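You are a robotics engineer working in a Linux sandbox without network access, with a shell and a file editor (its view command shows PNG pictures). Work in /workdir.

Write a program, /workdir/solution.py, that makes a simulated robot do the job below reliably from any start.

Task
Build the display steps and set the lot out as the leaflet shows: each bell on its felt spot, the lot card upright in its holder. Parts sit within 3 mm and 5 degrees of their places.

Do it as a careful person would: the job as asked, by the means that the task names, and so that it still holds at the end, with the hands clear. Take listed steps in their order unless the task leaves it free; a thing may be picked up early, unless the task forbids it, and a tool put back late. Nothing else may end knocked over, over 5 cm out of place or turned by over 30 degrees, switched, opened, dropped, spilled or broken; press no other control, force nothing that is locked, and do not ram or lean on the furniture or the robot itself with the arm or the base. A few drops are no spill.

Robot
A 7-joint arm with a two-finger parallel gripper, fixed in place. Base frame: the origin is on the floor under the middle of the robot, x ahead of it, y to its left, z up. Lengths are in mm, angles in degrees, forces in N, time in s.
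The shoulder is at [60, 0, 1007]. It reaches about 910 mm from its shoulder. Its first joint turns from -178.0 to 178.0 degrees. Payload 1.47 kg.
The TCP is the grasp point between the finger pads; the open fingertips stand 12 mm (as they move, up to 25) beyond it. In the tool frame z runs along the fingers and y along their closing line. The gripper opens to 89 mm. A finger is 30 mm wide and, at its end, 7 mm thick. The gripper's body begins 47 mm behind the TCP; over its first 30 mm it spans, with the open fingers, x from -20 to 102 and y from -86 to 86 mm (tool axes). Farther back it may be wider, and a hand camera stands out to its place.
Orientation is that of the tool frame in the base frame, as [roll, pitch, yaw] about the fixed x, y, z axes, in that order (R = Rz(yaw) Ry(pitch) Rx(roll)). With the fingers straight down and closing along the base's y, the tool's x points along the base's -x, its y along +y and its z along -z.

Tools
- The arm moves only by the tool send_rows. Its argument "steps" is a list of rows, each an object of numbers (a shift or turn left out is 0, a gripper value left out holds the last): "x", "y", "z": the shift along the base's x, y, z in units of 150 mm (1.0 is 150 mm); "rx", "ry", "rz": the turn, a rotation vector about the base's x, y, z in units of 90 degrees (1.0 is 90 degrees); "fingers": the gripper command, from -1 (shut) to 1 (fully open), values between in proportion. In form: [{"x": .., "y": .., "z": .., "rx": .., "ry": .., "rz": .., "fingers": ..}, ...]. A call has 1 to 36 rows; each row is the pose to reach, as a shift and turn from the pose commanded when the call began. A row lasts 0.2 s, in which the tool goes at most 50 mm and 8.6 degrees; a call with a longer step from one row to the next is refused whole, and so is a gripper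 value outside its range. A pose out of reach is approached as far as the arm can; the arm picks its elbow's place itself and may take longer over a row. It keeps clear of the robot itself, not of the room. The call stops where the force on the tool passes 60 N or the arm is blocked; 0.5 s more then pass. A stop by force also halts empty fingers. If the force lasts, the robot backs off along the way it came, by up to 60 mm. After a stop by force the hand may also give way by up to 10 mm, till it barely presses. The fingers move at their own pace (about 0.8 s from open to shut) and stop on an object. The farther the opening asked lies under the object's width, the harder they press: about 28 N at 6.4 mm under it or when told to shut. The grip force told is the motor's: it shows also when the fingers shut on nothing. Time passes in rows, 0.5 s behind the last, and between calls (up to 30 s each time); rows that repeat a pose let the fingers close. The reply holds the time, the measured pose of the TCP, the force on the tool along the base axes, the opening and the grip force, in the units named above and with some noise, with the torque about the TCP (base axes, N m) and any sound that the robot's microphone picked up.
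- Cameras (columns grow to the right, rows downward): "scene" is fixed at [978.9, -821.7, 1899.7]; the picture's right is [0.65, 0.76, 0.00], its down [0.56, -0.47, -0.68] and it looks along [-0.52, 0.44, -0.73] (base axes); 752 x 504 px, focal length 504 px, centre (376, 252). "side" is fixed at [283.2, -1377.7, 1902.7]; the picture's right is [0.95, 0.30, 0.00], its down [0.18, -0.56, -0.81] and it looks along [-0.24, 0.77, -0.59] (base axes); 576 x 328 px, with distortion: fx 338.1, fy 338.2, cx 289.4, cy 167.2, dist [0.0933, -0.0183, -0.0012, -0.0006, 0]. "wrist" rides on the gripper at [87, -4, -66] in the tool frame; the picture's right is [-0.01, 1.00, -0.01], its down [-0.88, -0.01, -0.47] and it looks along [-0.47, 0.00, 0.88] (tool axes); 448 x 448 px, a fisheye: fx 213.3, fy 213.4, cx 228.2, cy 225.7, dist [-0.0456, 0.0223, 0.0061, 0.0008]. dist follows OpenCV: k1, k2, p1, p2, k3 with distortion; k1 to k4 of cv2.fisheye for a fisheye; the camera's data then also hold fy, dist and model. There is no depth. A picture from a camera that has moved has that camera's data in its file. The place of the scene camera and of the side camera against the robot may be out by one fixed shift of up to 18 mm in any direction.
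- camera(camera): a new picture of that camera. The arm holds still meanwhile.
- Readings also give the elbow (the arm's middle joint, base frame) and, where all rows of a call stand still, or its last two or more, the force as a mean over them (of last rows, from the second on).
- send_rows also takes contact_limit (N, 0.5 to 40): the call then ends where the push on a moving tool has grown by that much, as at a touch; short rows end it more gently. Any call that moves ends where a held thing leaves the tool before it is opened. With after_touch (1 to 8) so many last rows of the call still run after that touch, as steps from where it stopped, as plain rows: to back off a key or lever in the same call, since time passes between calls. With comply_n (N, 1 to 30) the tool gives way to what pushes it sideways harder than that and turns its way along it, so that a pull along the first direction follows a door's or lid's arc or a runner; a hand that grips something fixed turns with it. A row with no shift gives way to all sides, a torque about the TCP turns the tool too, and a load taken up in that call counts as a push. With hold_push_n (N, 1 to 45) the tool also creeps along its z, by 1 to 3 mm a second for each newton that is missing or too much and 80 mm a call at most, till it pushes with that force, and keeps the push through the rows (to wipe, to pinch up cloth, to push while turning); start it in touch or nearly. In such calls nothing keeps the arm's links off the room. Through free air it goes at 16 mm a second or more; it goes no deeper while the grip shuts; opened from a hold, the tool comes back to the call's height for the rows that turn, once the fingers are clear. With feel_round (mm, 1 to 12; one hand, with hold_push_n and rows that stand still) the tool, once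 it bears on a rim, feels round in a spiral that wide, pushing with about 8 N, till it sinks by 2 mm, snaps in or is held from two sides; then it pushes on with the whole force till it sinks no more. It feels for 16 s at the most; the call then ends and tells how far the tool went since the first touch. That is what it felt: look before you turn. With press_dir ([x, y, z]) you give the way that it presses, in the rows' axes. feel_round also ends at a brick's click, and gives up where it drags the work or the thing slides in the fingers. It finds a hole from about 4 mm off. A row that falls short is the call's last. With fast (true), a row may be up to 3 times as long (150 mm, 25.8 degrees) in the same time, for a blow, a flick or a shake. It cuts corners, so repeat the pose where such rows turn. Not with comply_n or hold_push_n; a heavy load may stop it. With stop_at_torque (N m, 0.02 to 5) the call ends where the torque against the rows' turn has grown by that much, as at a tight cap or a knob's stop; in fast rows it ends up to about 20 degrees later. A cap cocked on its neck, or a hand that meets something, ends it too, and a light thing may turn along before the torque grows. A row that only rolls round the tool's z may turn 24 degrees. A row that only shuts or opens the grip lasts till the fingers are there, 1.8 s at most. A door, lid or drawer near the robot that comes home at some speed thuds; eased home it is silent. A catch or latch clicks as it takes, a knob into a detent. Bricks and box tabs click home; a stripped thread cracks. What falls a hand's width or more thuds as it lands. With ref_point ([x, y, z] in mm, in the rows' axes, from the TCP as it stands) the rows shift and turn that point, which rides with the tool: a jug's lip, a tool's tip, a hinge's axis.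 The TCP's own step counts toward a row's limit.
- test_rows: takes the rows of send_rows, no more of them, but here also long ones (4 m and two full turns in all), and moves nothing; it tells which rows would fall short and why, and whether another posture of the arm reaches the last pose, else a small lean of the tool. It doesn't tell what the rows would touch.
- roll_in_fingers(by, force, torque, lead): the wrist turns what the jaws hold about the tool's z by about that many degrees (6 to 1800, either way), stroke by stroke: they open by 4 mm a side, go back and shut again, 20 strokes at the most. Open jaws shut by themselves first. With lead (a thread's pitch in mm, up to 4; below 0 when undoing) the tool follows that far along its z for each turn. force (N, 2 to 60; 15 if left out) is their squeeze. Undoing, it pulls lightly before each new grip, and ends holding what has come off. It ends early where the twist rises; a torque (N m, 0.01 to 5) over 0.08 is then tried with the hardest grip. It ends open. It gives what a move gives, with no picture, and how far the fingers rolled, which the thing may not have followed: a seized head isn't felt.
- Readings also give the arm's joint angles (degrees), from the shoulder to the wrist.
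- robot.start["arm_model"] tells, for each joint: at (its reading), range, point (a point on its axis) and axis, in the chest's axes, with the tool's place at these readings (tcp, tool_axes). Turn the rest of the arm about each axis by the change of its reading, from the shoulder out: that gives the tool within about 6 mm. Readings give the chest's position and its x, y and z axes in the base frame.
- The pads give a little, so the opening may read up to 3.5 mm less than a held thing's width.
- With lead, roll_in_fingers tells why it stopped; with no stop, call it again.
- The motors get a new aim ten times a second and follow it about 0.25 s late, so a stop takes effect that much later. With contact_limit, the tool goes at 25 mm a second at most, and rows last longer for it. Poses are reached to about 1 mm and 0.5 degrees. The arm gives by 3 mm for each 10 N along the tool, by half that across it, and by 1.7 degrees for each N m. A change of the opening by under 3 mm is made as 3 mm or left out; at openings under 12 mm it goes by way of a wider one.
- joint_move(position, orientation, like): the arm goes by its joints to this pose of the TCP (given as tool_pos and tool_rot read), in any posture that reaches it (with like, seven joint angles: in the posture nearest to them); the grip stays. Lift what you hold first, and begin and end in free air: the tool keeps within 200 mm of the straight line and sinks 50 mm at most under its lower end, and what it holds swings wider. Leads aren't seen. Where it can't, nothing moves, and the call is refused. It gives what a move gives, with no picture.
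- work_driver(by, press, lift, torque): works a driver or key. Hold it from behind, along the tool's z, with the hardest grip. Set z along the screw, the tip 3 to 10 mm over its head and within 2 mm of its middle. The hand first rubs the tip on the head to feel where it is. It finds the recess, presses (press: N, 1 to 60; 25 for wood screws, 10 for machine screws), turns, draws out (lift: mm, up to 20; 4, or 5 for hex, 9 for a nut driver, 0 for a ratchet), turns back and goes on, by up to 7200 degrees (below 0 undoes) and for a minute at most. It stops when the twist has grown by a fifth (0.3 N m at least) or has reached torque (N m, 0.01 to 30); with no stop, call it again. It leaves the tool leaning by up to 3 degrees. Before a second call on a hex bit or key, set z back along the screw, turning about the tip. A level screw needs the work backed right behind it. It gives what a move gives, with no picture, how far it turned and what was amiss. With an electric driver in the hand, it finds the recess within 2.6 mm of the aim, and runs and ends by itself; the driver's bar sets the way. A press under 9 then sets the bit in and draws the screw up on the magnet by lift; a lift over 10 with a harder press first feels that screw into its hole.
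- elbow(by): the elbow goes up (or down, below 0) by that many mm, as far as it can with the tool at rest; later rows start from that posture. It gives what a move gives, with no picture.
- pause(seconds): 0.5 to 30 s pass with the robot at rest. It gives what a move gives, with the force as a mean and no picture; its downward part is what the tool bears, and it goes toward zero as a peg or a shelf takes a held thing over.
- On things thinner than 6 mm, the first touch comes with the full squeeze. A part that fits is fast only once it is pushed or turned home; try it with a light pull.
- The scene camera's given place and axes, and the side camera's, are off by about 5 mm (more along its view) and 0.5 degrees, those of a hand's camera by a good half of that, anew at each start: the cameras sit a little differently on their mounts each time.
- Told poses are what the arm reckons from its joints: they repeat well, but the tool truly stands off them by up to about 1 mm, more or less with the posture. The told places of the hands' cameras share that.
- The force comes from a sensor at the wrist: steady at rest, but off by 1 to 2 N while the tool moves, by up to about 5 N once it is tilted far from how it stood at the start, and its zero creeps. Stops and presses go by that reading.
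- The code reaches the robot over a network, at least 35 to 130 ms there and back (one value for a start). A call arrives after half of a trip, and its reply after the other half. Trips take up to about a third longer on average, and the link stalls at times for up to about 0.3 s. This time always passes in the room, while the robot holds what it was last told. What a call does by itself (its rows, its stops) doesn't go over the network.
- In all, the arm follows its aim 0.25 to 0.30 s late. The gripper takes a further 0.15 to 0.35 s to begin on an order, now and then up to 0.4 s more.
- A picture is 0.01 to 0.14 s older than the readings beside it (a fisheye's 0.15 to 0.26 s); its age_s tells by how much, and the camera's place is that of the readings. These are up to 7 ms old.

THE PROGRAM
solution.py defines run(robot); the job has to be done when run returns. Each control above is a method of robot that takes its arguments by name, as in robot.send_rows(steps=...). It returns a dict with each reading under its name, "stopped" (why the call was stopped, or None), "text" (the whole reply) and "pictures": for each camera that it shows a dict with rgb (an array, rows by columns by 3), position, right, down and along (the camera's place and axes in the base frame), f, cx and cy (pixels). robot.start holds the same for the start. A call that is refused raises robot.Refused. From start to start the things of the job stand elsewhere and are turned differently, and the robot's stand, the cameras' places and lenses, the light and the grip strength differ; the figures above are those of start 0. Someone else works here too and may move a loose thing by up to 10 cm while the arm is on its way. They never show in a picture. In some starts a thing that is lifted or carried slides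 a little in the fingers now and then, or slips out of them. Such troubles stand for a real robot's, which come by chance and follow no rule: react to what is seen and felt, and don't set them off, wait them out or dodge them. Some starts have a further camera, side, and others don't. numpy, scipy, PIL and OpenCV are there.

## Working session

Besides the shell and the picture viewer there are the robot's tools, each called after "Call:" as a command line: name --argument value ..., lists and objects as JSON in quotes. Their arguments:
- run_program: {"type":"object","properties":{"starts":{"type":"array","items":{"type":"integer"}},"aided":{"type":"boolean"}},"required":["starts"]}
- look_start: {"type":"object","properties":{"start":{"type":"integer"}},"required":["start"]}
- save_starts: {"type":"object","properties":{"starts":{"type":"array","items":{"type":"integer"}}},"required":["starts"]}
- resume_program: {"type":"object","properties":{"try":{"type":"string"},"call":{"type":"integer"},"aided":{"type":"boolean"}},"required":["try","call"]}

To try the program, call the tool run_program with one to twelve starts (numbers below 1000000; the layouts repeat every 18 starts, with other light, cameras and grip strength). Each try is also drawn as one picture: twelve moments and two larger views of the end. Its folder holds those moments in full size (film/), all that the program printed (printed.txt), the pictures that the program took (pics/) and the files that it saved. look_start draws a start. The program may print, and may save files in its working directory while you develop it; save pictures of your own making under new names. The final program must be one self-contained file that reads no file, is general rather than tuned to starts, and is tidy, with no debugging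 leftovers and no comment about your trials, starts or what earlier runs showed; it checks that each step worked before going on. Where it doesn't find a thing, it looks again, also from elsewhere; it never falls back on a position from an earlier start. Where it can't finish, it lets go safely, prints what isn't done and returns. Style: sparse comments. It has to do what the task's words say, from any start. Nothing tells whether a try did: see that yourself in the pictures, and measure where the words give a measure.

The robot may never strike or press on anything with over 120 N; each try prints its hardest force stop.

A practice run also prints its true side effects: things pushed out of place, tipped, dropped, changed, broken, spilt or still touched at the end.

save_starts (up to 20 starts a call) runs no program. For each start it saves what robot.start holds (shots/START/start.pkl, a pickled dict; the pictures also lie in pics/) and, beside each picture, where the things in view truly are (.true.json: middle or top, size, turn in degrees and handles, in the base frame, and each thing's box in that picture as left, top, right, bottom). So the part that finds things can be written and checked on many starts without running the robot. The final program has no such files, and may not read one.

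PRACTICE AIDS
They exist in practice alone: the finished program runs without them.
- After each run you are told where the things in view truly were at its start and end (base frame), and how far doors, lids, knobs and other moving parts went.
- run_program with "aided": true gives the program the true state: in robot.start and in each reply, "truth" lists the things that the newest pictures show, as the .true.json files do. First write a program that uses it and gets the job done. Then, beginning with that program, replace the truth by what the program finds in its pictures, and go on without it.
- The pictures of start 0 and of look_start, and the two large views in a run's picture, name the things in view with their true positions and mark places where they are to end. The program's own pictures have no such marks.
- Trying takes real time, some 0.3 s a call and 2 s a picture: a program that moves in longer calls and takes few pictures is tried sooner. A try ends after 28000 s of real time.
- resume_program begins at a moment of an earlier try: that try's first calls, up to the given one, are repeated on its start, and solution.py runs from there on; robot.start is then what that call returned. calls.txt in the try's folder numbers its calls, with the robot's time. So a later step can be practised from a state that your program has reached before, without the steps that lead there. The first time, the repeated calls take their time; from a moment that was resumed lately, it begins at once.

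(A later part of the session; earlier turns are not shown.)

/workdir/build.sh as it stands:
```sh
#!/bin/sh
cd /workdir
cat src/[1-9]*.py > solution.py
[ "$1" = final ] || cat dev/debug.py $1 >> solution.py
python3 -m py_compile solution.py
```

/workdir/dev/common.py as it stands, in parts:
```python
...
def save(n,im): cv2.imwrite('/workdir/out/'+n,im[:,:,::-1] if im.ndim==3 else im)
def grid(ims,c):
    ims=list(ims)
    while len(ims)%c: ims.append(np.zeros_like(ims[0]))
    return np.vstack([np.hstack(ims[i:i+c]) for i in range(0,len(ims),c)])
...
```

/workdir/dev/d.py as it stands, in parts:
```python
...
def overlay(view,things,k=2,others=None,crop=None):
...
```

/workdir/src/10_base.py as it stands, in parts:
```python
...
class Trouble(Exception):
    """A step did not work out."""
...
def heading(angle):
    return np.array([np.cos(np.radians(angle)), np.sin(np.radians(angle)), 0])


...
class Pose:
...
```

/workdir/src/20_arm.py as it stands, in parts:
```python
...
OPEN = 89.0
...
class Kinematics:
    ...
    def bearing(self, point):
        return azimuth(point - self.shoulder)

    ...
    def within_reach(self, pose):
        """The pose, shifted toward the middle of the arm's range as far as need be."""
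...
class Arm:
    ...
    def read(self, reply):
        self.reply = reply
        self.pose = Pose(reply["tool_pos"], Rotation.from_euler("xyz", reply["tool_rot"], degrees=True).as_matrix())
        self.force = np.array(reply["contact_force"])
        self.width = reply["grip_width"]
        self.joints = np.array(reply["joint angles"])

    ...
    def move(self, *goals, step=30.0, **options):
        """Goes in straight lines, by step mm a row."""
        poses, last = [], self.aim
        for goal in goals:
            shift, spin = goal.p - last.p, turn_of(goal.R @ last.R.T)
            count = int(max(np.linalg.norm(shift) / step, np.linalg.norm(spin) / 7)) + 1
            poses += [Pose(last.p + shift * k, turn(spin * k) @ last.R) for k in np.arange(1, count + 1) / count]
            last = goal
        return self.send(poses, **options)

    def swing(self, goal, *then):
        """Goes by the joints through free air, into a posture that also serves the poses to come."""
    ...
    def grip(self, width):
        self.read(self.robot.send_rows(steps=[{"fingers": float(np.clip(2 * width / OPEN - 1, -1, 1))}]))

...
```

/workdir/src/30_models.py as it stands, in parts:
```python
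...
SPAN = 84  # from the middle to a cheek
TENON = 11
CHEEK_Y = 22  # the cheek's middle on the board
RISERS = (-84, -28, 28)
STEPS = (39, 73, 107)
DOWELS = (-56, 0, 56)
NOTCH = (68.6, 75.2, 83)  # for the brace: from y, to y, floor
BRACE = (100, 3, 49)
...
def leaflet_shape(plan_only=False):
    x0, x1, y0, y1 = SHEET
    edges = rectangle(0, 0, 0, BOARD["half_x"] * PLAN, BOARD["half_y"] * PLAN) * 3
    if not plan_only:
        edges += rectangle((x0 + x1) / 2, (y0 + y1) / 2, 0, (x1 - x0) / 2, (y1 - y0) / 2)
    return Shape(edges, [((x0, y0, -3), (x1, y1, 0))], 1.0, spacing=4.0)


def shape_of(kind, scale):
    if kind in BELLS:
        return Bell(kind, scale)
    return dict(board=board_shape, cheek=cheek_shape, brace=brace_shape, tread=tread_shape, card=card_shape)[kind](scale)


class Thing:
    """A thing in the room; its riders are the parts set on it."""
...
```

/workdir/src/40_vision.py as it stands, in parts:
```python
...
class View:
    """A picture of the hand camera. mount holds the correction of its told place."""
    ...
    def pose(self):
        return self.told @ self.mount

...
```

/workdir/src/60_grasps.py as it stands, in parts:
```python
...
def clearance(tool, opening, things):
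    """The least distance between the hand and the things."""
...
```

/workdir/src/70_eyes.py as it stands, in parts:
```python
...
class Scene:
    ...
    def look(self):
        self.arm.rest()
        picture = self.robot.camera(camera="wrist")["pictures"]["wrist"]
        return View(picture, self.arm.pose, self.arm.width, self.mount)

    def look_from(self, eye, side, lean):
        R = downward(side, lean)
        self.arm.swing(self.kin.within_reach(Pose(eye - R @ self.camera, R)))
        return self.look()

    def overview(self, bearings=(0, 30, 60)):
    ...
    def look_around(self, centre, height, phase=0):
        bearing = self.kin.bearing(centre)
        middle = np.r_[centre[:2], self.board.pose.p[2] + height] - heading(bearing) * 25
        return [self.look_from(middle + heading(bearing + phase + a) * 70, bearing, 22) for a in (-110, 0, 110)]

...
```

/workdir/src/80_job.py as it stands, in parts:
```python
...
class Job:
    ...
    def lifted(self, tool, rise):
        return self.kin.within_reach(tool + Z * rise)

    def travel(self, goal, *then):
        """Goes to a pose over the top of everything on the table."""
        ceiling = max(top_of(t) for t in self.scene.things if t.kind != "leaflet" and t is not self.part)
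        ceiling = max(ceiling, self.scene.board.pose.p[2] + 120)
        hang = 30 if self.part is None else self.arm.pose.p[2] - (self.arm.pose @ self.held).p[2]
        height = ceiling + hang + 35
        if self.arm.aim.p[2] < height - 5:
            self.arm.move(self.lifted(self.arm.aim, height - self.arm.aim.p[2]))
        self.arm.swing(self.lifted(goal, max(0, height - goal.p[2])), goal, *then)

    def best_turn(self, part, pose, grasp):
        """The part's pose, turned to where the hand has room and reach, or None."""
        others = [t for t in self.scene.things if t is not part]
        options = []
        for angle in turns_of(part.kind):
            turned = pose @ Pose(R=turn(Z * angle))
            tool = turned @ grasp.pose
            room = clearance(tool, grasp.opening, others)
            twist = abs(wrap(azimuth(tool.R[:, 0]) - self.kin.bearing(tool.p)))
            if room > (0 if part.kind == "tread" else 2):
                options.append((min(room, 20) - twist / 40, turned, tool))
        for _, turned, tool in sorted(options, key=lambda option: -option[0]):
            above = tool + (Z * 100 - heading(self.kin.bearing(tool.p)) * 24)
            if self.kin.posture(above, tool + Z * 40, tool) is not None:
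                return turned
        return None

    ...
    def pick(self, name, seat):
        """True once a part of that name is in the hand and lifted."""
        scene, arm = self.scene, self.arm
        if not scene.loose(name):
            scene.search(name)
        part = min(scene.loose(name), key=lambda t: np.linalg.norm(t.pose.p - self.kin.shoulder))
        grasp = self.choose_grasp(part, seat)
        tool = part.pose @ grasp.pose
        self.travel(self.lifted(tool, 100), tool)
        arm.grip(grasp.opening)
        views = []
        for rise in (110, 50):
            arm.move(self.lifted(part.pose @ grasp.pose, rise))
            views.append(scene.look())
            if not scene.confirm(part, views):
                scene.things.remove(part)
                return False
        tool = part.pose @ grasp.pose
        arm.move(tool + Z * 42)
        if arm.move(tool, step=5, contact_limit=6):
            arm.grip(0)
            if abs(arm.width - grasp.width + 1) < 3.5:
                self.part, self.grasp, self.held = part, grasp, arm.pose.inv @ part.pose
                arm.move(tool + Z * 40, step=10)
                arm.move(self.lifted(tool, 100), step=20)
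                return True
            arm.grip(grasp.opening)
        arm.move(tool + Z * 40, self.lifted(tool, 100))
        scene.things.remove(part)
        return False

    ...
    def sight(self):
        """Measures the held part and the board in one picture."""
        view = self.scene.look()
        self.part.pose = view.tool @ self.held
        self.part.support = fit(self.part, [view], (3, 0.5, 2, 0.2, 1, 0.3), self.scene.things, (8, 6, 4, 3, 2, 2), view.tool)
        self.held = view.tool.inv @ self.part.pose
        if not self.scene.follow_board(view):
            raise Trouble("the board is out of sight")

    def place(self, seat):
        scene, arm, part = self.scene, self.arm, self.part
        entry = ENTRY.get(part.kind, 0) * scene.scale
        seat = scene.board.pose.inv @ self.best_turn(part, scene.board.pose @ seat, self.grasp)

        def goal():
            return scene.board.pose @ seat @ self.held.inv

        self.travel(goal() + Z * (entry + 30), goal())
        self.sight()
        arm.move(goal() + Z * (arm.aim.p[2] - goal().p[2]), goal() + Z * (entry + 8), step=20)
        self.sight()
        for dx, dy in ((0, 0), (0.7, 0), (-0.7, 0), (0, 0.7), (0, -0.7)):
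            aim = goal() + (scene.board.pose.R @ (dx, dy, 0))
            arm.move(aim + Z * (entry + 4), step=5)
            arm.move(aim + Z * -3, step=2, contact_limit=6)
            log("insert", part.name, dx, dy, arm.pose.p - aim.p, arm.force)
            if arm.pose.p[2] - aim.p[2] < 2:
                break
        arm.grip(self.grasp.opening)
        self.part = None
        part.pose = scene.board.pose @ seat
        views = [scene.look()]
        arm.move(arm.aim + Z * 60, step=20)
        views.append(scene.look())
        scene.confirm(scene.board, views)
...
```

View /workdir/runs/008_start4/film.png

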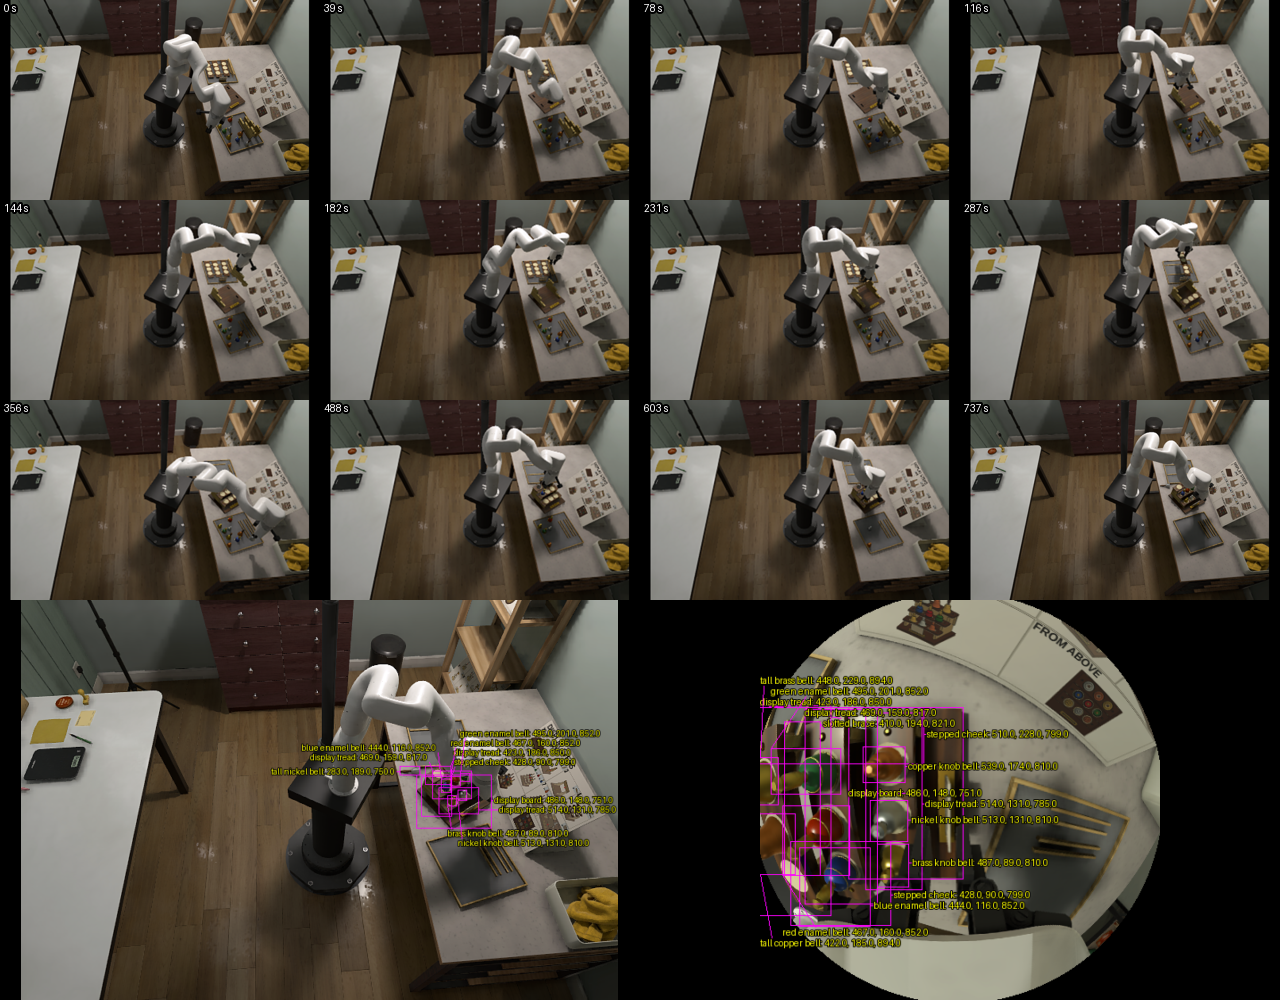

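```bash
cd /workdir/dev; cat >> d.py <<'E'
def rdir(run,start): return f'/workdir/runs/{run:03d}_start{start}'
def rv(run,start,n):
    d=pickle.load(open(rdir(run,start)+f'/v{n:03d}.pkl','rb')); s=d['scale']
    v=View(d['pic'],Pose(*d['tool']),d['width'],Pose(*d['mount'])); v.s=s; v.truth=d['truth']; v.white=d['white']; v.call=d['call']; v.n=n
    v.things=[Thing(nm,leaflet_shape() if nm=='leaflet' else shape_of(nm.split()[-1],s),Pose(p,R)) for nm,p,R,_ in d['things']]
    if v.things: v.board=v.things[0]; v.board.riders=[t for t,x in zip(v.things,d['things']) if x[3]]
    v.part=None
    if d['held']: v.part=v.things[d['held'][0]]; v.held=Pose(*d['held'][1:]); v.part.pose=v.tool@v.held
    return v
def show(v,things=None,k=2,box=None):
    im=overlay(v,[t for t in v.things if t not in v.board.riders] if things is None else things,k,v.things)
    if box: im=im[int(box[1]*k):int(box[3]*k),int(box[0]*k):int(box[2]*k)].copy()
    cv2.putText(im,'v%d'%v.n,(4,16),0,.6,(255,255,0),2); return im
E
grep -B1 "held" ../runs/008_start4/log.txt | grep confirm | awk '{printf "%s %s; ", $4, $7}'; sed -n '51p;63p;131p;515p' ../runs/008_start4/replies.txt
python3 - <<'E'
from d import *
save('a.png',grid([show(rv(8,4,n),k=2,box=(98,90,358,390)) for n in (16,17,31,37,55,112)],3))
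E
```

```text
v15 0.77; v16 0.83; v21 0.83; v22 0.85; v30 0.85; v31 0.84; v36 0.84; v37 0.86; v42 0.79; v43 0.80; v48 0.80; v49 0.78; v54 0.84; v55 0.84; v60 0.77; v61 0.82; v66 0.76; v67 0.78; v72 0.73; v73 0.76; v78 0.69; v79 0.77; v84 0.69; v85 0.72; v90 0.71; v91 0.78; v96 0.69; v97 0.77; v102 0.68; v103 0.73; v111 0.64; v112 0.70; 51 send_rows {'contact_limit': 6} time_s: 92.1 | tool_pos: [709.6, -85.0, 845.6] | tool_rot: [-179.9, -0.1, 135.6] | contact_force: [-0.2, 0.0, -0.1] | wrist_torque: [0.0, -0.04, 0.01] | grip_width: 27.6 | finger_force: 0.1 | joint angles: [-9.1, 43.7, 2.5, 74.0, -2.0, 62.5, -142.0] | joints allow a turn about the tool's z of: [340.0, -40.0]
63 send_rows {'contact_limit': 6} time_s: 111.7 | tool_pos: [395.5, 110.0, 845.0] | tool_rot: [179.8, -2.0, -31.0] | contact_force: [0.2, 0.2, -0.8] | wrist_torque: [-0.03, 0.03, 0.0] | grip_width: 11.7 | finger_force: 20.7 | joint angles: [15.7, -11.3, 3.3, 151.7, -1.6, 38.5, 51.1] | joints allow a turn about the tool's z of: [130.0, -230.0] | stopped in row 9: the force on the tool changed by as much as was asked; the commanded pose now lies on the row's line, as far along as the tool got
131 send_rows {'contact_limit': 6} time_s: 204.5 | tool_pos: [409.7, 193.9, 866.6] | tool_rot: [179.4, -2.3, 59.0] | contact_force: [-0.2, -0.1, 0.1] | wrist_torque: [-0.01, 0.0, 0.01] | grip_width: 5.7 | finger_force: 19.3 | joint angles: [28.1, -6.0, 0.7, 142.3, 1.0, 41.5, -31.0] | joints allow a turn about the tool's z of: [210.0, -140.0] | stopped in row 21: the force on the tool changed by as much as was asked; the commanded pose now lies on the row's line, as far along as the tool got
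515 joint_move {} time_s: 694.6 | tool_pos: [298.9, 198.4, 917.8] | tool_rot: [180.0, -22.2, 27.3] | contact_force: [0.1, 0.2, -0.1] | wrist_torque: [-0.03, 0.01, -0.02] | grip_width: 88.8 | finger_force: 0.0 | joint angles: [41.2, -46.9, 1.2, 170.6, -8.2, 35.1, 20.7] | heard: thud
```

View /workdir/out/a.png

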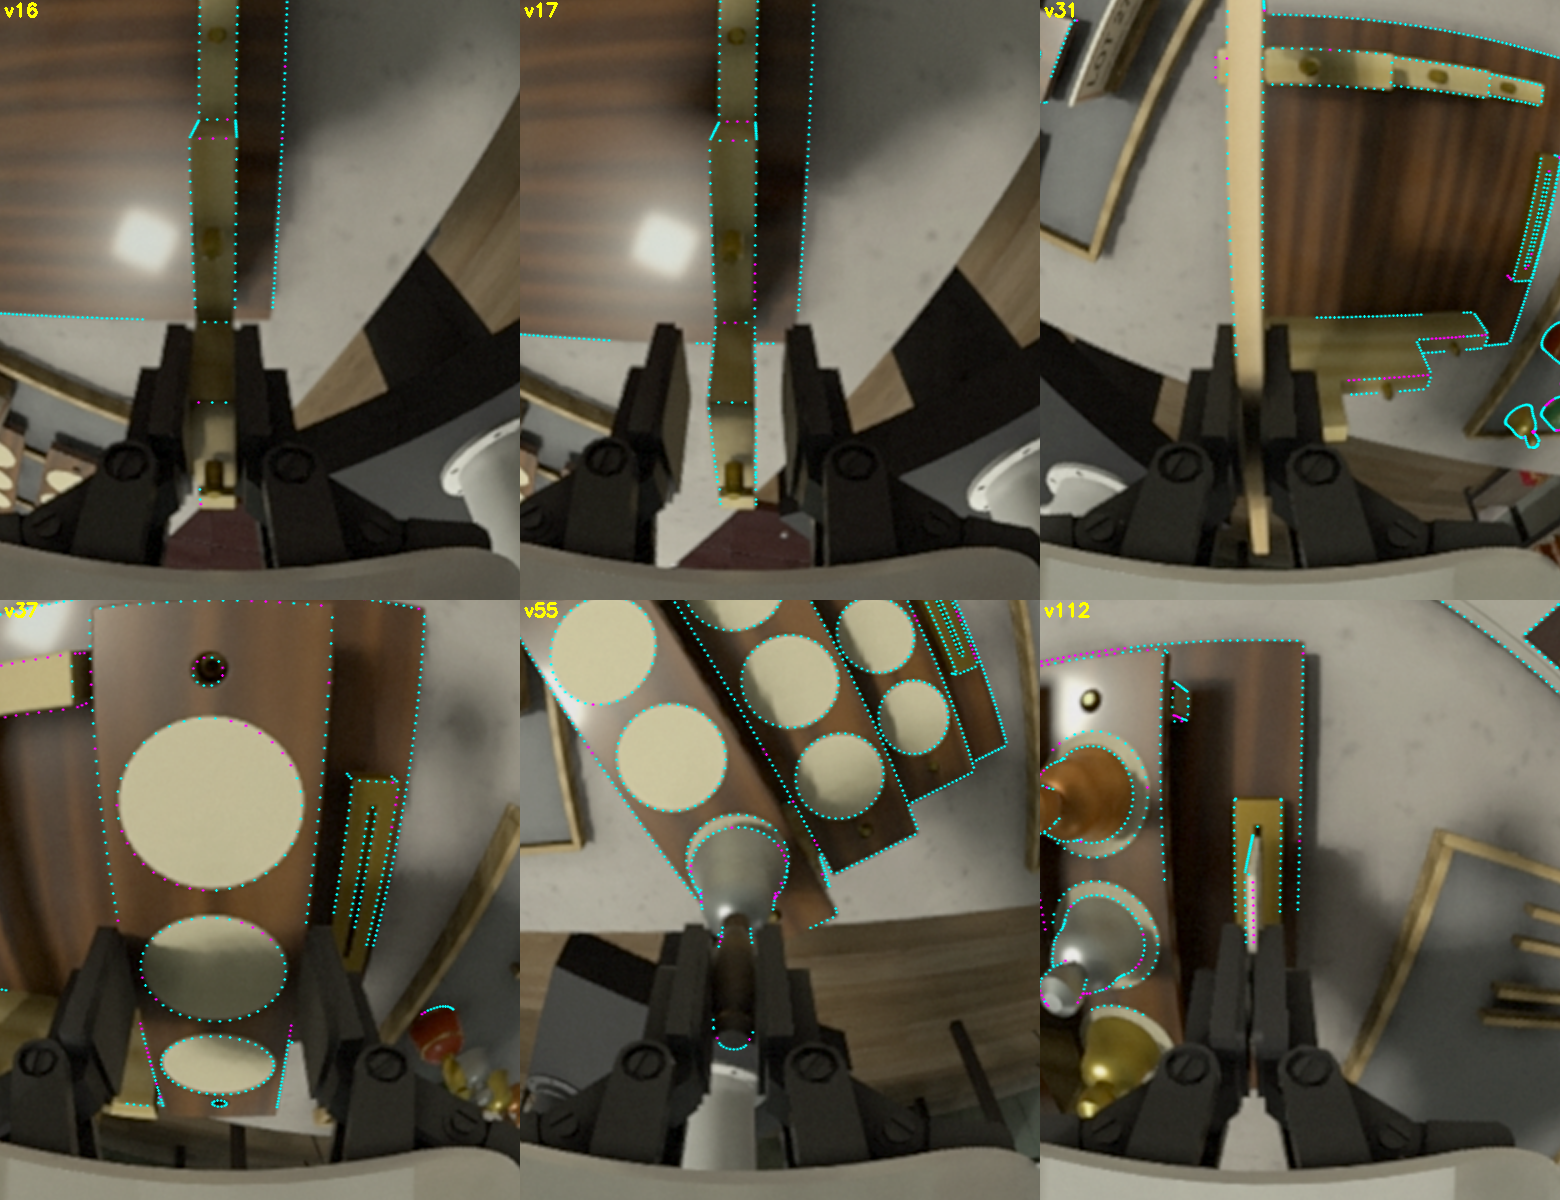

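```bash
cd /workdir; python3 - <<'E'
def sub(p,*pairs):
    s=open(p).read()
    for a,b in pairs:
        assert a in s,(p,a)
        s=s.replace(a,b)
    open(p,'w').write(s)
sub('src/30_models.py',('TENON = 11','TENON = 12'),('STEPS = (39, 73, 107)','STEPS = (40, 74, 108)'),('(68.6, 75.2, 83)','(68.6, 75.2, 83)'))
sub('src/70_eyes.py',('''        self.arm.swing(self.kin.within_reach(Pose(eye - R @ self.camera, R)))
        return self.look()
''','''        goal = self.kin.within_reach(Pose(eye - R @ self.camera, R))
        while self.things and clearance(goal, OPEN, self.things) < 30:
            goal = self.kin.within_reach(goal + Z * 15)
        self.travel(goal)
        self.arm.move(goal)
        return self.look()

    def travel(self, goal, *then, load=None):
        """Goes to a pose, or to a place above it, over the top of all that is near the way."""
        arm, kin = self.arm, self.kin
        ends = [(kin.bearing(p), np.linalg.norm((p - kin.shoulder)[:2])) for p in (arm.aim.p, goal.p)]
        way = np.array([kin.shoulder + heading(bearing) * radius for bearing, radius in np.linspace(*ends, 12)])
        height = -np.inf
        for thing in self.things:
            points = thing.pose(thing.shape.points)
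            if thing is not load and thing.kind != "leaflet" and np.linalg.norm((points[:, None] - way)[..., :2], axis=2).min() < 150:
                height = max(height, points[:, 2].max() + 35 + (arm.pose.p[2] - load.pose.p[2] if load else 30))
        if arm.aim.p[2] < height - 5:
            arm.move(kin.within_reach(arm.aim + Z * (height - arm.aim.p[2])))
        arm.swing(kin.within_reach(goal + Z * max(0, height - goal.p[2])), goal, *then)
'''))
s=open('src/80_job.py').read()
a=s.index('    def travel('); b=s.index('    def best_turn')
s=s[:a]+s[b:]
open('src/80_job.py','w').write(s)
sub('src/80_job.py',('self.travel(self.lifted(tool, 100), tool)','scene.travel(self.lifted(tool, 110), tool)'),
('        self.travel(goal() + Z * (entry + 30), goal())\n','        part.pose = arm.pose @ self.held\n        scene.travel(goal() + Z * (entry + 60), goal(), load=part)\n'),
('(3, 0.5, 2, 0.2, 1, 0.3)','(0.02, 0.5, 0.02, 0.02, 0.02, 0.3)'),
('''                arm.move(tool + Z * 40, step=10)
                arm.move(self.lifted(tool, 100), step=20)
''','''                scene.look()
                arm.move(tool + Z * 40, step=10)
                arm.move(self.lifted(tool, 100), step=20)
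                scene.look()
                if arm.width < grasp.width / 2:
                    self.part = None
                    arm.grip(OPEN)
                    scene.look_around(tool.p, 260)
                    raise Trouble("lost")
'''),
('''        self.sight()
        arm.move(goal() + Z * (arm''','''        self.sight()
        if arm.width < self.grasp.width / 2:
            raise Trouble("lost")
        arm.move(goal() + Z * (arm'''),
('if arm.pose.p[2] - aim.p[2] < 2:','if arm.pose.p[2] - aim.p[2] < 3 or not entry:'))
sub('src/20_arm.py',('''            count = int(max(np.linalg.norm(shift) / step, np.linalg.norm(spin) / 7)) + 1
''','''            count = int(max(np.linalg.norm(shift) / step, np.linalg.norm(spin) / 7) + 0.999)
'''))
E
cat > dev/sub.py <<'E'
def sub(p,*pairs):
    p='/workdir/'+p; s=open(p).read()
    for a,b in pairs:
        assert a in s,(p,a)
        s=s.replace(a,b)
    open(p,'w').write(s)
def between(p,a,b,new):
    p='/workdir/'+p; s=open(p).read(); i=s.index(a); j=s.index(b,i) if b else len(s)
    open(p,'w').write(s[:i]+new+s[j:])
E
./build.sh; df -h /workdir | tail -1; du -sh runs/008_start4
```

```text
/dev/vda        252G  1.9G   80G   3% /
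100M	runs/008_start4
```

Call:
run_program --starts '[0,1,2,3,7,8,10,13]' --aided true

```text
start 0: the program ran to its end; ended at 583 s after 493 calls; force stops 0; side effects: none; picture: runs/009_start0/film.png
truly, at the start (base frame, mm): display board middle [505.0, 211.0, 752.0], turned -148.0 degrees; stepped cheek middle [794.0, 41.0, 803.0], turned -150.0 degrees; stepped cheek middle [835.0, 64.0, 803.0], turned -150.0 degrees; slotted brace middle [315.0, 554.0, 769.0], turned 130.0 degrees; display tread middle [160.0, 430.0, 757.0], turned 130.0 degrees; display tread middle [210.0, 480.0, 757.0], turned 129.0 degrees; display tread middle [270.0, 523.0, 757.0], turned 130.0 degrees; brass knob bell middle [654.0, -15.0, 767.0], turned 107.0 degrees; nickel knob bell middle [623.0, 27.0, 767.0], turned 78.0 degrees; copper knob bell middle [683.0, -66.0, 767.0], turned -21.0 degrees; blue enamel bell middle [726.0, -37.0, 776.0], turned 97.0 degrees; red enamel bell middle [755.0, 38.0, 776.0], turned -73.0 degrees; green enamel bell middle [672.0, 33.0, 776.0], turned -34.0 degrees; tall nickel bell middle [700.0, -128.0, 786.0], turned 88.0 degrees; tall copper bell middle [783.0, -91.0, 786.0], turned 37.0 degrees; tall brass bell middle [705.0, 86.0, 786.0], turned 81.0 degrees
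truly, at the end (base frame, mm): display board middle [505.0, 211.0, 752.0], turned -148.0 degrees; stepped cheek middle [585.0, 237.0, 801.0], turned -148.0 degrees; stepped cheek middle [447.0, 150.0, 801.0], turned -148.0 degrees; slotted brace middle [553.0, 134.0, 824.0], turned 32.0 degrees; display tread middle [488.0, 239.0, 787.0], turned 32.0 degrees; display tread middle [517.0, 193.0, 820.0], turned 32.0 degrees; display tread middle [546.0, 147.0, 853.0], turned 32.0 degrees; brass knob bell middle [654.0, -15.0, 767.0], turned 107.0 degrees; nickel knob bell middle [623.0, 27.0, 767.0], turned 78.0 degrees; copper knob bell middle [683.0, -66.0, 767.0], turned -21.0 degrees; blue enamel bell middle [560.0, 219.0, 855.0], turned -141.0 degrees; red enamel bell middle [518.0, 193.0, 855.0], turned 54.0 degrees; green enamel bell middle [475.0, 166.0, 855.0], turned 88.0 degrees; tall nickel bell middle [588.0, 175.0, 898.0], turned 120.0 degrees; tall copper bell middle [546.0, 148.0, 898.0], turned 54.0 degrees; tall brass bell middle [503.0, 121.0, 898.0], turned 83.0 degrees
Not done: there is no way to grip the brass knob

start 1: the program ran to its end; ended at 709 s after 570 calls; force stops 0; side effects: none; picture: runs/009_start1/film.png
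truly, at the start (base frame, mm): display board middle [581.0, 91.0, 758.0], turned -68.0 degrees; stepped cheek middle [784.0, -128.0, 808.0], turned -156.0 degrees; stepped cheek middle [825.0, -109.0, 808.0], turned -156.0 degrees; slotted brace middle [465.0, 473.0, 775.0], turned 136.0 degrees; display tread middle [336.0, 340.0, 763.0], turned 137.0 degrees; display tread middle [376.0, 387.0, 763.0], turned 136.0 degrees; display tread middle [425.0, 438.0, 763.0], turned 133.0 degrees; brass knob bell middle [711.0, -200.0, 772.0], turned 66.0 degrees; nickel knob bell middle [605.0, -97.0, 772.0], turned 69.0 degrees; copper knob bell middle [668.0, -227.0, 772.0], turned -33.0 degrees; blue enamel bell middle [731.0, -141.0, 781.0], turned 35.0 degrees; red enamel bell middle [626.0, -149.0, 781.0], turned 137.0 degrees; green enamel bell middle [667.0, -126.0, 781.0], turned -34.0 degrees; tall nickel bell middle [705.0, -43.0, 791.0], turned -51.0 degrees; tall copper bell middle [698.0, -263.0, 791.0], turned 54.0 degrees; tall brass bell middle [785.0, -245.0, 791.0], turned -123.0 degrees
truly, at the end (base frame, mm): display board middle [581.0, 91.0, 758.0], turned -68.0 degrees; stepped cheek middle [570.0, 174.0, 806.0], turned -68.0 degrees; stepped cheek middle [630.0, 25.0, 806.0], turned -68.0 degrees; slotted brace middle [664.0, 125.0, 828.0], turned -68.0 degrees; display tread middle [550.0, 79.0, 792.0], turned -68.0 degrees; display tread middle [600.0, 99.0, 824.0], turned -68.0 degrees; display tread middle [649.0, 118.0, 857.0], turned -68.0 degrees; brass knob bell middle [533.0, 125.0, 817.0], turned -77.0 degrees; nickel knob bell middle [551.0, 79.0, 817.0], turned -60.0 degrees; copper knob bell middle [570.0, 34.0, 817.0],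 turned -176.0 degrees; blue enamel bell middle [582.0, 144.0, 858.0], turned -76.0 degrees; red enamel bell middle [601.0, 100.0, 858.0], turned -21.0 degrees; green enamel bell middle [619.0, 53.0, 858.0], turned -177.0 degrees; tall nickel bell middle [631.0, 165.0, 901.0], turned -44.0 degrees; tall copper bell middle [649.0, 119.0, 901.0], turned 31.0 degrees; tall brass bell middle [668.0, 73.0, 901.0], turned -161.0 degrees
Not done: there is no way to grip the card

start 2: the program ran to its end; ended at 742 s after 610 calls; force stops 0; side effects: none; picture: runs/009_start2/film.png
truly, at the start (base frame, mm): display board middle [529.0, 221.0, 761.0], turned 170.0 degrees; stepped cheek middle [764.0, -40.0, 811.0], turned -148.0 degrees; stepped cheek middle [803.0, -16.0, 811.0], turned -148.0 degrees; slotted brace middle [380.0, 529.0, 778.0], turned 138.0 degrees; display tread middle [246.0, 387.0, 766.0], turned 138.0 degrees; display tread middle [293.0, 440.0, 766.0], turned 139.0 degrees; display tread middle [340.0, 492.0, 766.0], turned 138.0 degrees; brass knob bell middle [765.0, -124.0, 775.0], turned 47.0 degrees; nickel knob bell middle [591.0, -69.0, 775.0], turned -140.0 degrees; copper knob bell middle [676.0, -208.0, 775.0], turned 74.0 degrees; blue enamel bell middle [663.0, -51.0, 784.0], turned 74.0 degrees; red enamel bell middle [670.0, 8.0, 784.0], turned 75.0 degrees; green enamel bell middle [652.0, -160.0, 784.0], turned -101.0 degrees; tall nickel bell middle [752.0, -175.0, 795.0], turned 48.0 degrees; tall copper bell middle [700.0, -148.0, 795.0], turned 31.0 degrees; tall brass bell middle [716.0, -35.0, 795.0], turned -139.0 degrees
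truly, at the end (base frame, mm): display board middle [529.0, 221.0, 761.0], turned 170.0 degrees; stepped cheek middle [604.0, 185.0, 809.0], turned 169.0 degrees; stepped cheek middle [447.0, 215.0, 809.0], turned 169.0 degrees; slotted brace middle [513.0, 133.0, 831.0], turned -11.0 degrees; display tread middle [535.0, 253.0, 795.0], turned -10.0 degrees; display tread middle [525.0, 200.0, 827.0], turned -10.0 degrees; display tread middle [515.0, 147.0, 860.0], turned -11.0 degrees; brass knob bell middle [584.0, 244.0, 820.0], turned 141.0 degrees; nickel knob bell middle [536.0, 252.0, 820.0], turned -45.0 degrees; copper knob bell middle [486.0, 262.0, 820.0], turned 169.0 degrees; blue enamel bell middle [574.0, 191.0, 862.0], turned 153.0 degrees; red enamel bell middle [526.0, 200.0, 862.0], turned 155.0 degrees; green enamel bell middle [477.0, 209.0, 862.0], turned -6.0 degrees; tall nickel bell middle [565.0, 138.0, 904.0], turned 82.0 degrees; tall copper bell middle [516.0, 148.0, 904.0], turned 66.0 degrees; tall brass bell middle [467.0, 157.0, 904.0], turned -89.0 degrees

start 3: the program ran to its end; ended at 634 s after 555 calls; force stops 0; side effects: none; picture: runs/009_start3/film.png
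truly, at the start (base frame, mm): display board middle [456.0, 367.0, 753.0], turned -97.0 degrees; stepped cheek middle [723.0, 209.0, 801.0], turned -133.0 degrees; stepped cheek middle [754.0, 241.0, 801.0], turned -133.0 degrees; slotted brace middle [245.0, 627.0, 769.0], turned 137.0 degrees; display tread middle [113.0, 491.0, 758.0], turned 137.0 degrees; display tread middle [160.0, 541.0, 758.0], turned 137.0 degrees; display tread middle [208.0, 583.0, 758.0], turned 137.0 degrees; brass knob bell middle [694.0, 35.0, 767.0], turned -34.0 degrees; nickel knob bell middle [563.0, 141.0, 767.0], turned 7.0 degrees; copper knob bell middle [651.0, 75.0, 767.0], turned -160.0 degrees; blue enamel bell middle [679.0, 116.0, 775.0], turned 90.0 degrees; red enamel bell middle [610.0, 108.0, 775.0], turned -38.0 degrees; green enamel bell middle [758.0, 92.0, 775.0], turned -131.0 degrees; tall nickel bell middle [614.0, 169.0, 785.0], turned -115.0 degrees; tall copper bell middle [670.0, 175.0, 785.0], turned -174.0 degrees; tall brass bell middle [633.0, 226.0, 785.0], turned 36.0 degrees
truly, at the end (base frame, mm): display board middle [456.0, 367.0, 753.0], turned -97.0 degrees; stepped cheek middle [486.0, 442.0, 799.0], turned -97.0 degrees; stepped cheek middle [466.0, 288.0, 799.0], turned -97.0 degrees; slotted brace middle [543.0, 357.0, 821.0], turned 83.0 degrees; display tread middle [425.0, 372.0, 786.0], turned 83.0 degrees; display tread middle [476.0, 364.0, 817.0], turned 83.0 degrees; display tread middle [527.0, 358.0, 849.0], turned 83.0 degrees; brass knob bell middle [432.0, 420.0, 810.0], turned 138.0 degrees; nickel knob bell middle [426.0, 373.0, 810.0], turned 165.0 degrees; copper knob bell middle [418.0, 325.0, 810.0], turned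 12.0 degrees; blue enamel bell middle [483.0, 412.0, 850.0], turned -112.0 degrees; red enamel bell middle [477.0, 365.0, 850.0], turned 120.0 degrees; green enamel bell middle [471.0, 317.0, 850.0], turned 27.0 degrees; tall nickel bell middle [534.0, 406.0, 892.0], turned -92.0 degrees; tall copper bell middle [528.0, 359.0, 892.0], turned -121.0 degrees; tall brass bell middle [522.0, 310.0, 892.0], turned 73.0 degrees
Not done: there is no way to grip the card

start 7: the program ran to its end; ended at 801 s after 674 calls; force stops 0; side effects: none; picture: runs/009_start7/film.png
truly, at the start (base frame, mm): display board middle [477.0, 209.0, 761.0], turned 29.0 degrees; stepped cheek middle [749.0, -4.0, 809.0], turned -140.0 degrees; stepped cheek middle [783.0, 24.0, 809.0], turned -140.0 degrees; slotted brace middle [385.0, 548.0, 777.0], turned 136.0 degrees; display tread middle [263.0, 388.0, 766.0], turned 141.0 degrees; display tread middle [298.0, 448.0, 766.0], turned 138.0 degrees; display tread middle [344.0, 498.0, 766.0], turned 138.0 degrees; brass knob bell middle [567.0, -14.0, 775.0], turned -68.0 degrees; nickel knob bell middle [613.0, -82.0, 775.0], turned 4.0 degrees; copper knob bell middle [652.0, -32.0, 775.0], turned -67.0 degrees; blue enamel bell middle [690.0, -179.0, 783.0], turned -72.0 degrees; red enamel bell middle [639.0, -121.0, 783.0], turned -18.0 degrees; green enamel bell middle [728.0, -155.0, 783.0], turned 61.0 degrees; tall nickel bell middle [630.0, 32.0, 793.0], turned -10.0 degrees; tall copper bell middle [749.0, -104.0, 793.0], turned -139.0 degrees; tall brass bell middle [699.0, -100.0, 793.0], turned -127.0 degrees
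truly, at the end (base frame, mm): display board middle [477.0, 209.0, 761.0], turned 29.0 degrees; stepped cheek middle [400.0, 188.0, 807.0], turned 30.0 degrees; stepped cheek middle [535.0, 265.0, 807.0], turned 29.0 degrees; slotted brace middle [435.0, 284.0, 829.0], turned 29.0 degrees; display tread middle [494.0, 182.0, 794.0], turned 30.0 degrees; display tread middle [467.0, 226.0, 825.0], turned 30.0 degrees; display tread middle [442.0, 271.0, 856.0], turned 30.0 degrees; brass knob bell middle [452.0, 158.0, 818.0], turned -128.0 degrees; nickel knob bell middle [493.0, 182.0, 818.0], turned -41.0 degrees; copper knob bell middle [536.0, 205.0, 818.0], turned -127.0 degrees; blue enamel bell middle [426.0, 203.0, 858.0], turned -146.0 degrees; red enamel bell middle [468.0, 227.0, 858.0], turned -63.0 degrees; green enamel bell middle [509.0, 250.0, 858.0], turned 16.0 degrees; tall nickel bell middle [401.0, 247.0, 899.0], turned 19.0 degrees; tall copper bell middle [443.0, 271.0, 899.0], turned -94.0 degrees; tall brass bell middle [484.0, 295.0, 899.0], turned -82.0 degrees

start 8: the program ran to its end; ended at 747 s after 646 calls; force stops 0; side effects: none; picture: runs/009_start8/film.png
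truly, at the start (base frame, mm): display board middle [516.0, 159.0, 751.0], turned 36.0 degrees; stepped cheek middle [774.0, -37.0, 803.0], turned -127.0 degrees; stepped cheek middle [803.0, 1.0, 803.0], turned 53.0 degrees; slotted brace middle [447.0, 517.0, 768.0], turned 133.0 degrees; display tread middle [296.0, 381.0, 756.0], turned 133.0 degrees; display tread middle [349.0, 432.0, 756.0], turned 136.0 degrees; display tread middle [415.0, 471.0, 756.0], turned 138.0 degrees; brass knob bell middle [654.0, -79.0, 766.0], turned -17.0 degrees; nickel knob bell middle [694.0, -175.0, 766.0], turned -154.0 degrees; copper knob bell middle [754.0, -169.0, 766.0], turned -77.0 degrees; blue enamel bell middle [621.0, -116.0, 775.0], turned -19.0 degrees; red enamel bell middle [802.0, -178.0, 775.0], turned -11.0 degrees; green enamel bell middle [657.0, -144.0, 775.0], turned -53.0 degrees; tall nickel bell middle [669.0, -12.0, 786.0], turned -137.0 degrees; tall copper bell middle [752.0, -225.0, 786.0], turned 55.0 degrees; tall brass bell middle [753.0, -89.0, 786.0], turned -65.0 degrees
truly, at the end (base frame, mm): display board middle [516.0, 159.0, 751.0], turned 36.0 degrees; stepped cheek middle [435.0, 128.0, 801.0], turned 36.0 degrees; stepped cheek middle [571.0, 226.0, 801.0], turned 36.0 degrees; slotted brace middle [461.0, 235.0, 824.0], turned 36.0 degrees; display tread middle [471.0, 222.0, 854.0], turned 36.0 degrees; display tread middle [536.0, 131.0, 786.0], turned 36.0 degrees; display tread middle [503.0, 177.0, 820.0], turned 36.0 degrees; brass knob bell middle [493.0, 101.0, 813.0], turned -71.0 degrees; nickel knob bell middle [536.0, 132.0, 813.0], turned 167.0 degrees; copper knob bell middle [579.0, 163.0, 813.0], turned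 -116.0 degrees; blue enamel bell middle [460.0, 148.0, 856.0], turned -44.0 degrees; red enamel bell middle [504.0, 176.0, 856.0], turned 130.0 degrees; green enamel bell middle [545.0, 208.0, 856.0], turned -92.0 degrees; tall nickel bell middle [429.0, 192.0, 900.0], turned -119.0 degrees; tall copper bell middle [471.0, 222.0, 900.0], turned 106.0 degrees; tall brass bell middle [512.0, 252.0, 900.0], turned -28.0 degrees

start 10: the program ran to its end; ended at 255 s after 175 calls; force stops 0; side effects: none; picture: runs/009_start10/film.png
truly, at the start (base frame, mm): display board middle [547.0, 83.0, 758.0], turned -170.0 degrees; stepped cheek middle [793.0, -125.0, 809.0], turned -153.0 degrees; stepped cheek middle [835.0, -103.0, 809.0], turned -153.0 degrees; slotted brace middle [513.0, 472.0, 775.0], turned 109.0 degrees; display tread middle [323.0, 411.0, 763.0], turned 109.0 degrees; display tread middle [387.0, 427.0, 763.0], turned 109.0 degrees; display tread middle [457.0, 453.0, 763.0], turned 110.0 degrees; brass knob bell middle [665.0, -218.0, 773.0], turned 124.0 degrees; nickel knob bell middle [715.0, -193.0, 773.0], turned -113.0 degrees; copper knob bell middle [639.0, -148.0, 773.0], turned 107.0 degrees; blue enamel bell middle [776.0, -222.0, 782.0], turned -94.0 degrees; red enamel bell middle [695.0, -121.0, 782.0], turned -134.0 degrees; green enamel bell middle [617.0, -88.0, 782.0], turned -90.0 degrees; tall nickel bell middle [709.0, -54.0, 792.0], turned 94.0 degrees; tall copper bell middle [759.0, -140.0, 792.0], turned -141.0 degrees; tall brass bell middle [699.0, -261.0, 792.0], turned -124.0 degrees
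truly, at the end (base frame, mm): display board middle [547.0, 83.0, 758.0], turned -170.0 degrees; stepped cheek middle [627.0, 76.0, 808.0], turned -170.0 degrees; stepped cheek middle [465.0, 46.0, 808.0], turned -170.0 degrees; slotted brace middle [555.0, -8.0, 842.0], turned 11.0 degrees; display tread middle [541.0, 116.0, 893.0], turned 11.0 degrees; display tread middle [386.0, 427.0, 763.0], turned 109.0 degrees; display tread middle [457.0, 453.0, 763.0], turned 110.0 degrees; brass knob bell middle [665.0, -218.0, 773.0], turned 124.0 degrees; nickel knob bell middle [715.0, -193.0, 773.0], turned -113.0 degrees; copper knob bell middle [639.0, -148.0, 773.0], turned 107.0 degrees; blue enamel bell middle [776.0, -222.0, 782.0], turned -94.0 degrees; red enamel bell middle [695.0, -121.0, 782.0], turned -134.0 degrees; green enamel bell middle [617.0, -88.0, 782.0], turned -90.0 degrees; tall nickel bell middle [709.0, -54.0, 792.0], turned 94.0 degrees; tall copper bell middle [759.0, -140.0, 792.0], turned -141.0 degrees; tall brass bell middle [699.0, -261.0, 792.0], turned -124.0 degrees
Not done: the board is out of sight

start 13: the program ran to its end; ended at 665 s after 580 calls; force stops 0; side effects: none; picture: runs/009_start13/film.png
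truly, at the start (base frame, mm): display board middle [532.0, 232.0, 758.0], turned -147.0 degrees; stepped cheek middle [783.0, 71.0, 809.0], turned -123.0 degrees; stepped cheek middle [809.0, 111.0, 809.0], turned -123.0 degrees; slotted brace middle [427.0, 616.0, 775.0], turned 127.0 degrees; display tread middle [265.0, 498.0, 763.0], turned 127.0 degrees; display tread middle [333.0, 533.0, 763.0], turned 127.0 degrees; display tread middle [384.0, 594.0, 763.0], turned 129.0 degrees; brass knob bell middle [637.0, -26.0, 773.0], turned -43.0 degrees; nickel knob bell middle [669.0, -58.0, 773.0], turned 22.0 degrees; copper knob bell middle [689.0, 27.0, 773.0], turned 38.0 degrees; blue enamel bell middle [728.0, -87.0, 782.0], turned -152.0 degrees; red enamel bell middle [784.0, -131.0, 782.0], turned 166.0 degrees; green enamel bell middle [773.0, -24.0, 782.0], turned -21.0 degrees; tall nickel bell middle [823.0, -27.0, 792.0], turned 163.0 degrees; tall copper bell middle [743.0, 43.0, 792.0], turned 86.0 degrees; tall brass bell middle [678.0, 82.0, 792.0], turned 10.0 degrees
truly, at the end (base frame, mm): display board middle [532.0, 231.0, 758.0], turned -147.0 degrees; stepped cheek middle [613.0, 258.0, 807.0], turned -147.0 degrees; stepped cheek middle [475.0, 168.0, 807.0], turned -147.0 degrees; slotted brace middle [583.0, 154.0, 830.0], turned 33.0 degrees; display tread middle [515.0, 259.0, 793.0], turned 33.0 degrees; display tread middle [544.0, 214.0, 826.0], turned 33.0 degrees; display tread middle [574.0, 168.0, 860.0], turned 33.0 degrees; brass knob bell middle [557.0, 286.0, 819.0], turned 112.0 degrees; nickel knob bell middle [515.0, 259.0, 819.0], turned 144.0 degrees; copper knob bell middle [473.0, 232.0, 819.0], turned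 161.0 degrees; blue enamel bell middle [587.0, 242.0, 861.0], turned -28.0 degrees; red enamel bell middle [545.0, 214.0, 861.0], turned 169.0 degrees; green enamel bell middle [503.0, 185.0, 861.0], turned 103.0 degrees; tall nickel bell middle [617.0, 196.0, 905.0], turned -179.0 degrees; tall copper bell middle [575.0, 168.0, 905.0], turned 101.0 degrees; tall brass bell middle [532.0, 140.0, 905.0], turned 13.0 degrees
Not done: there is no way to grip the card
```

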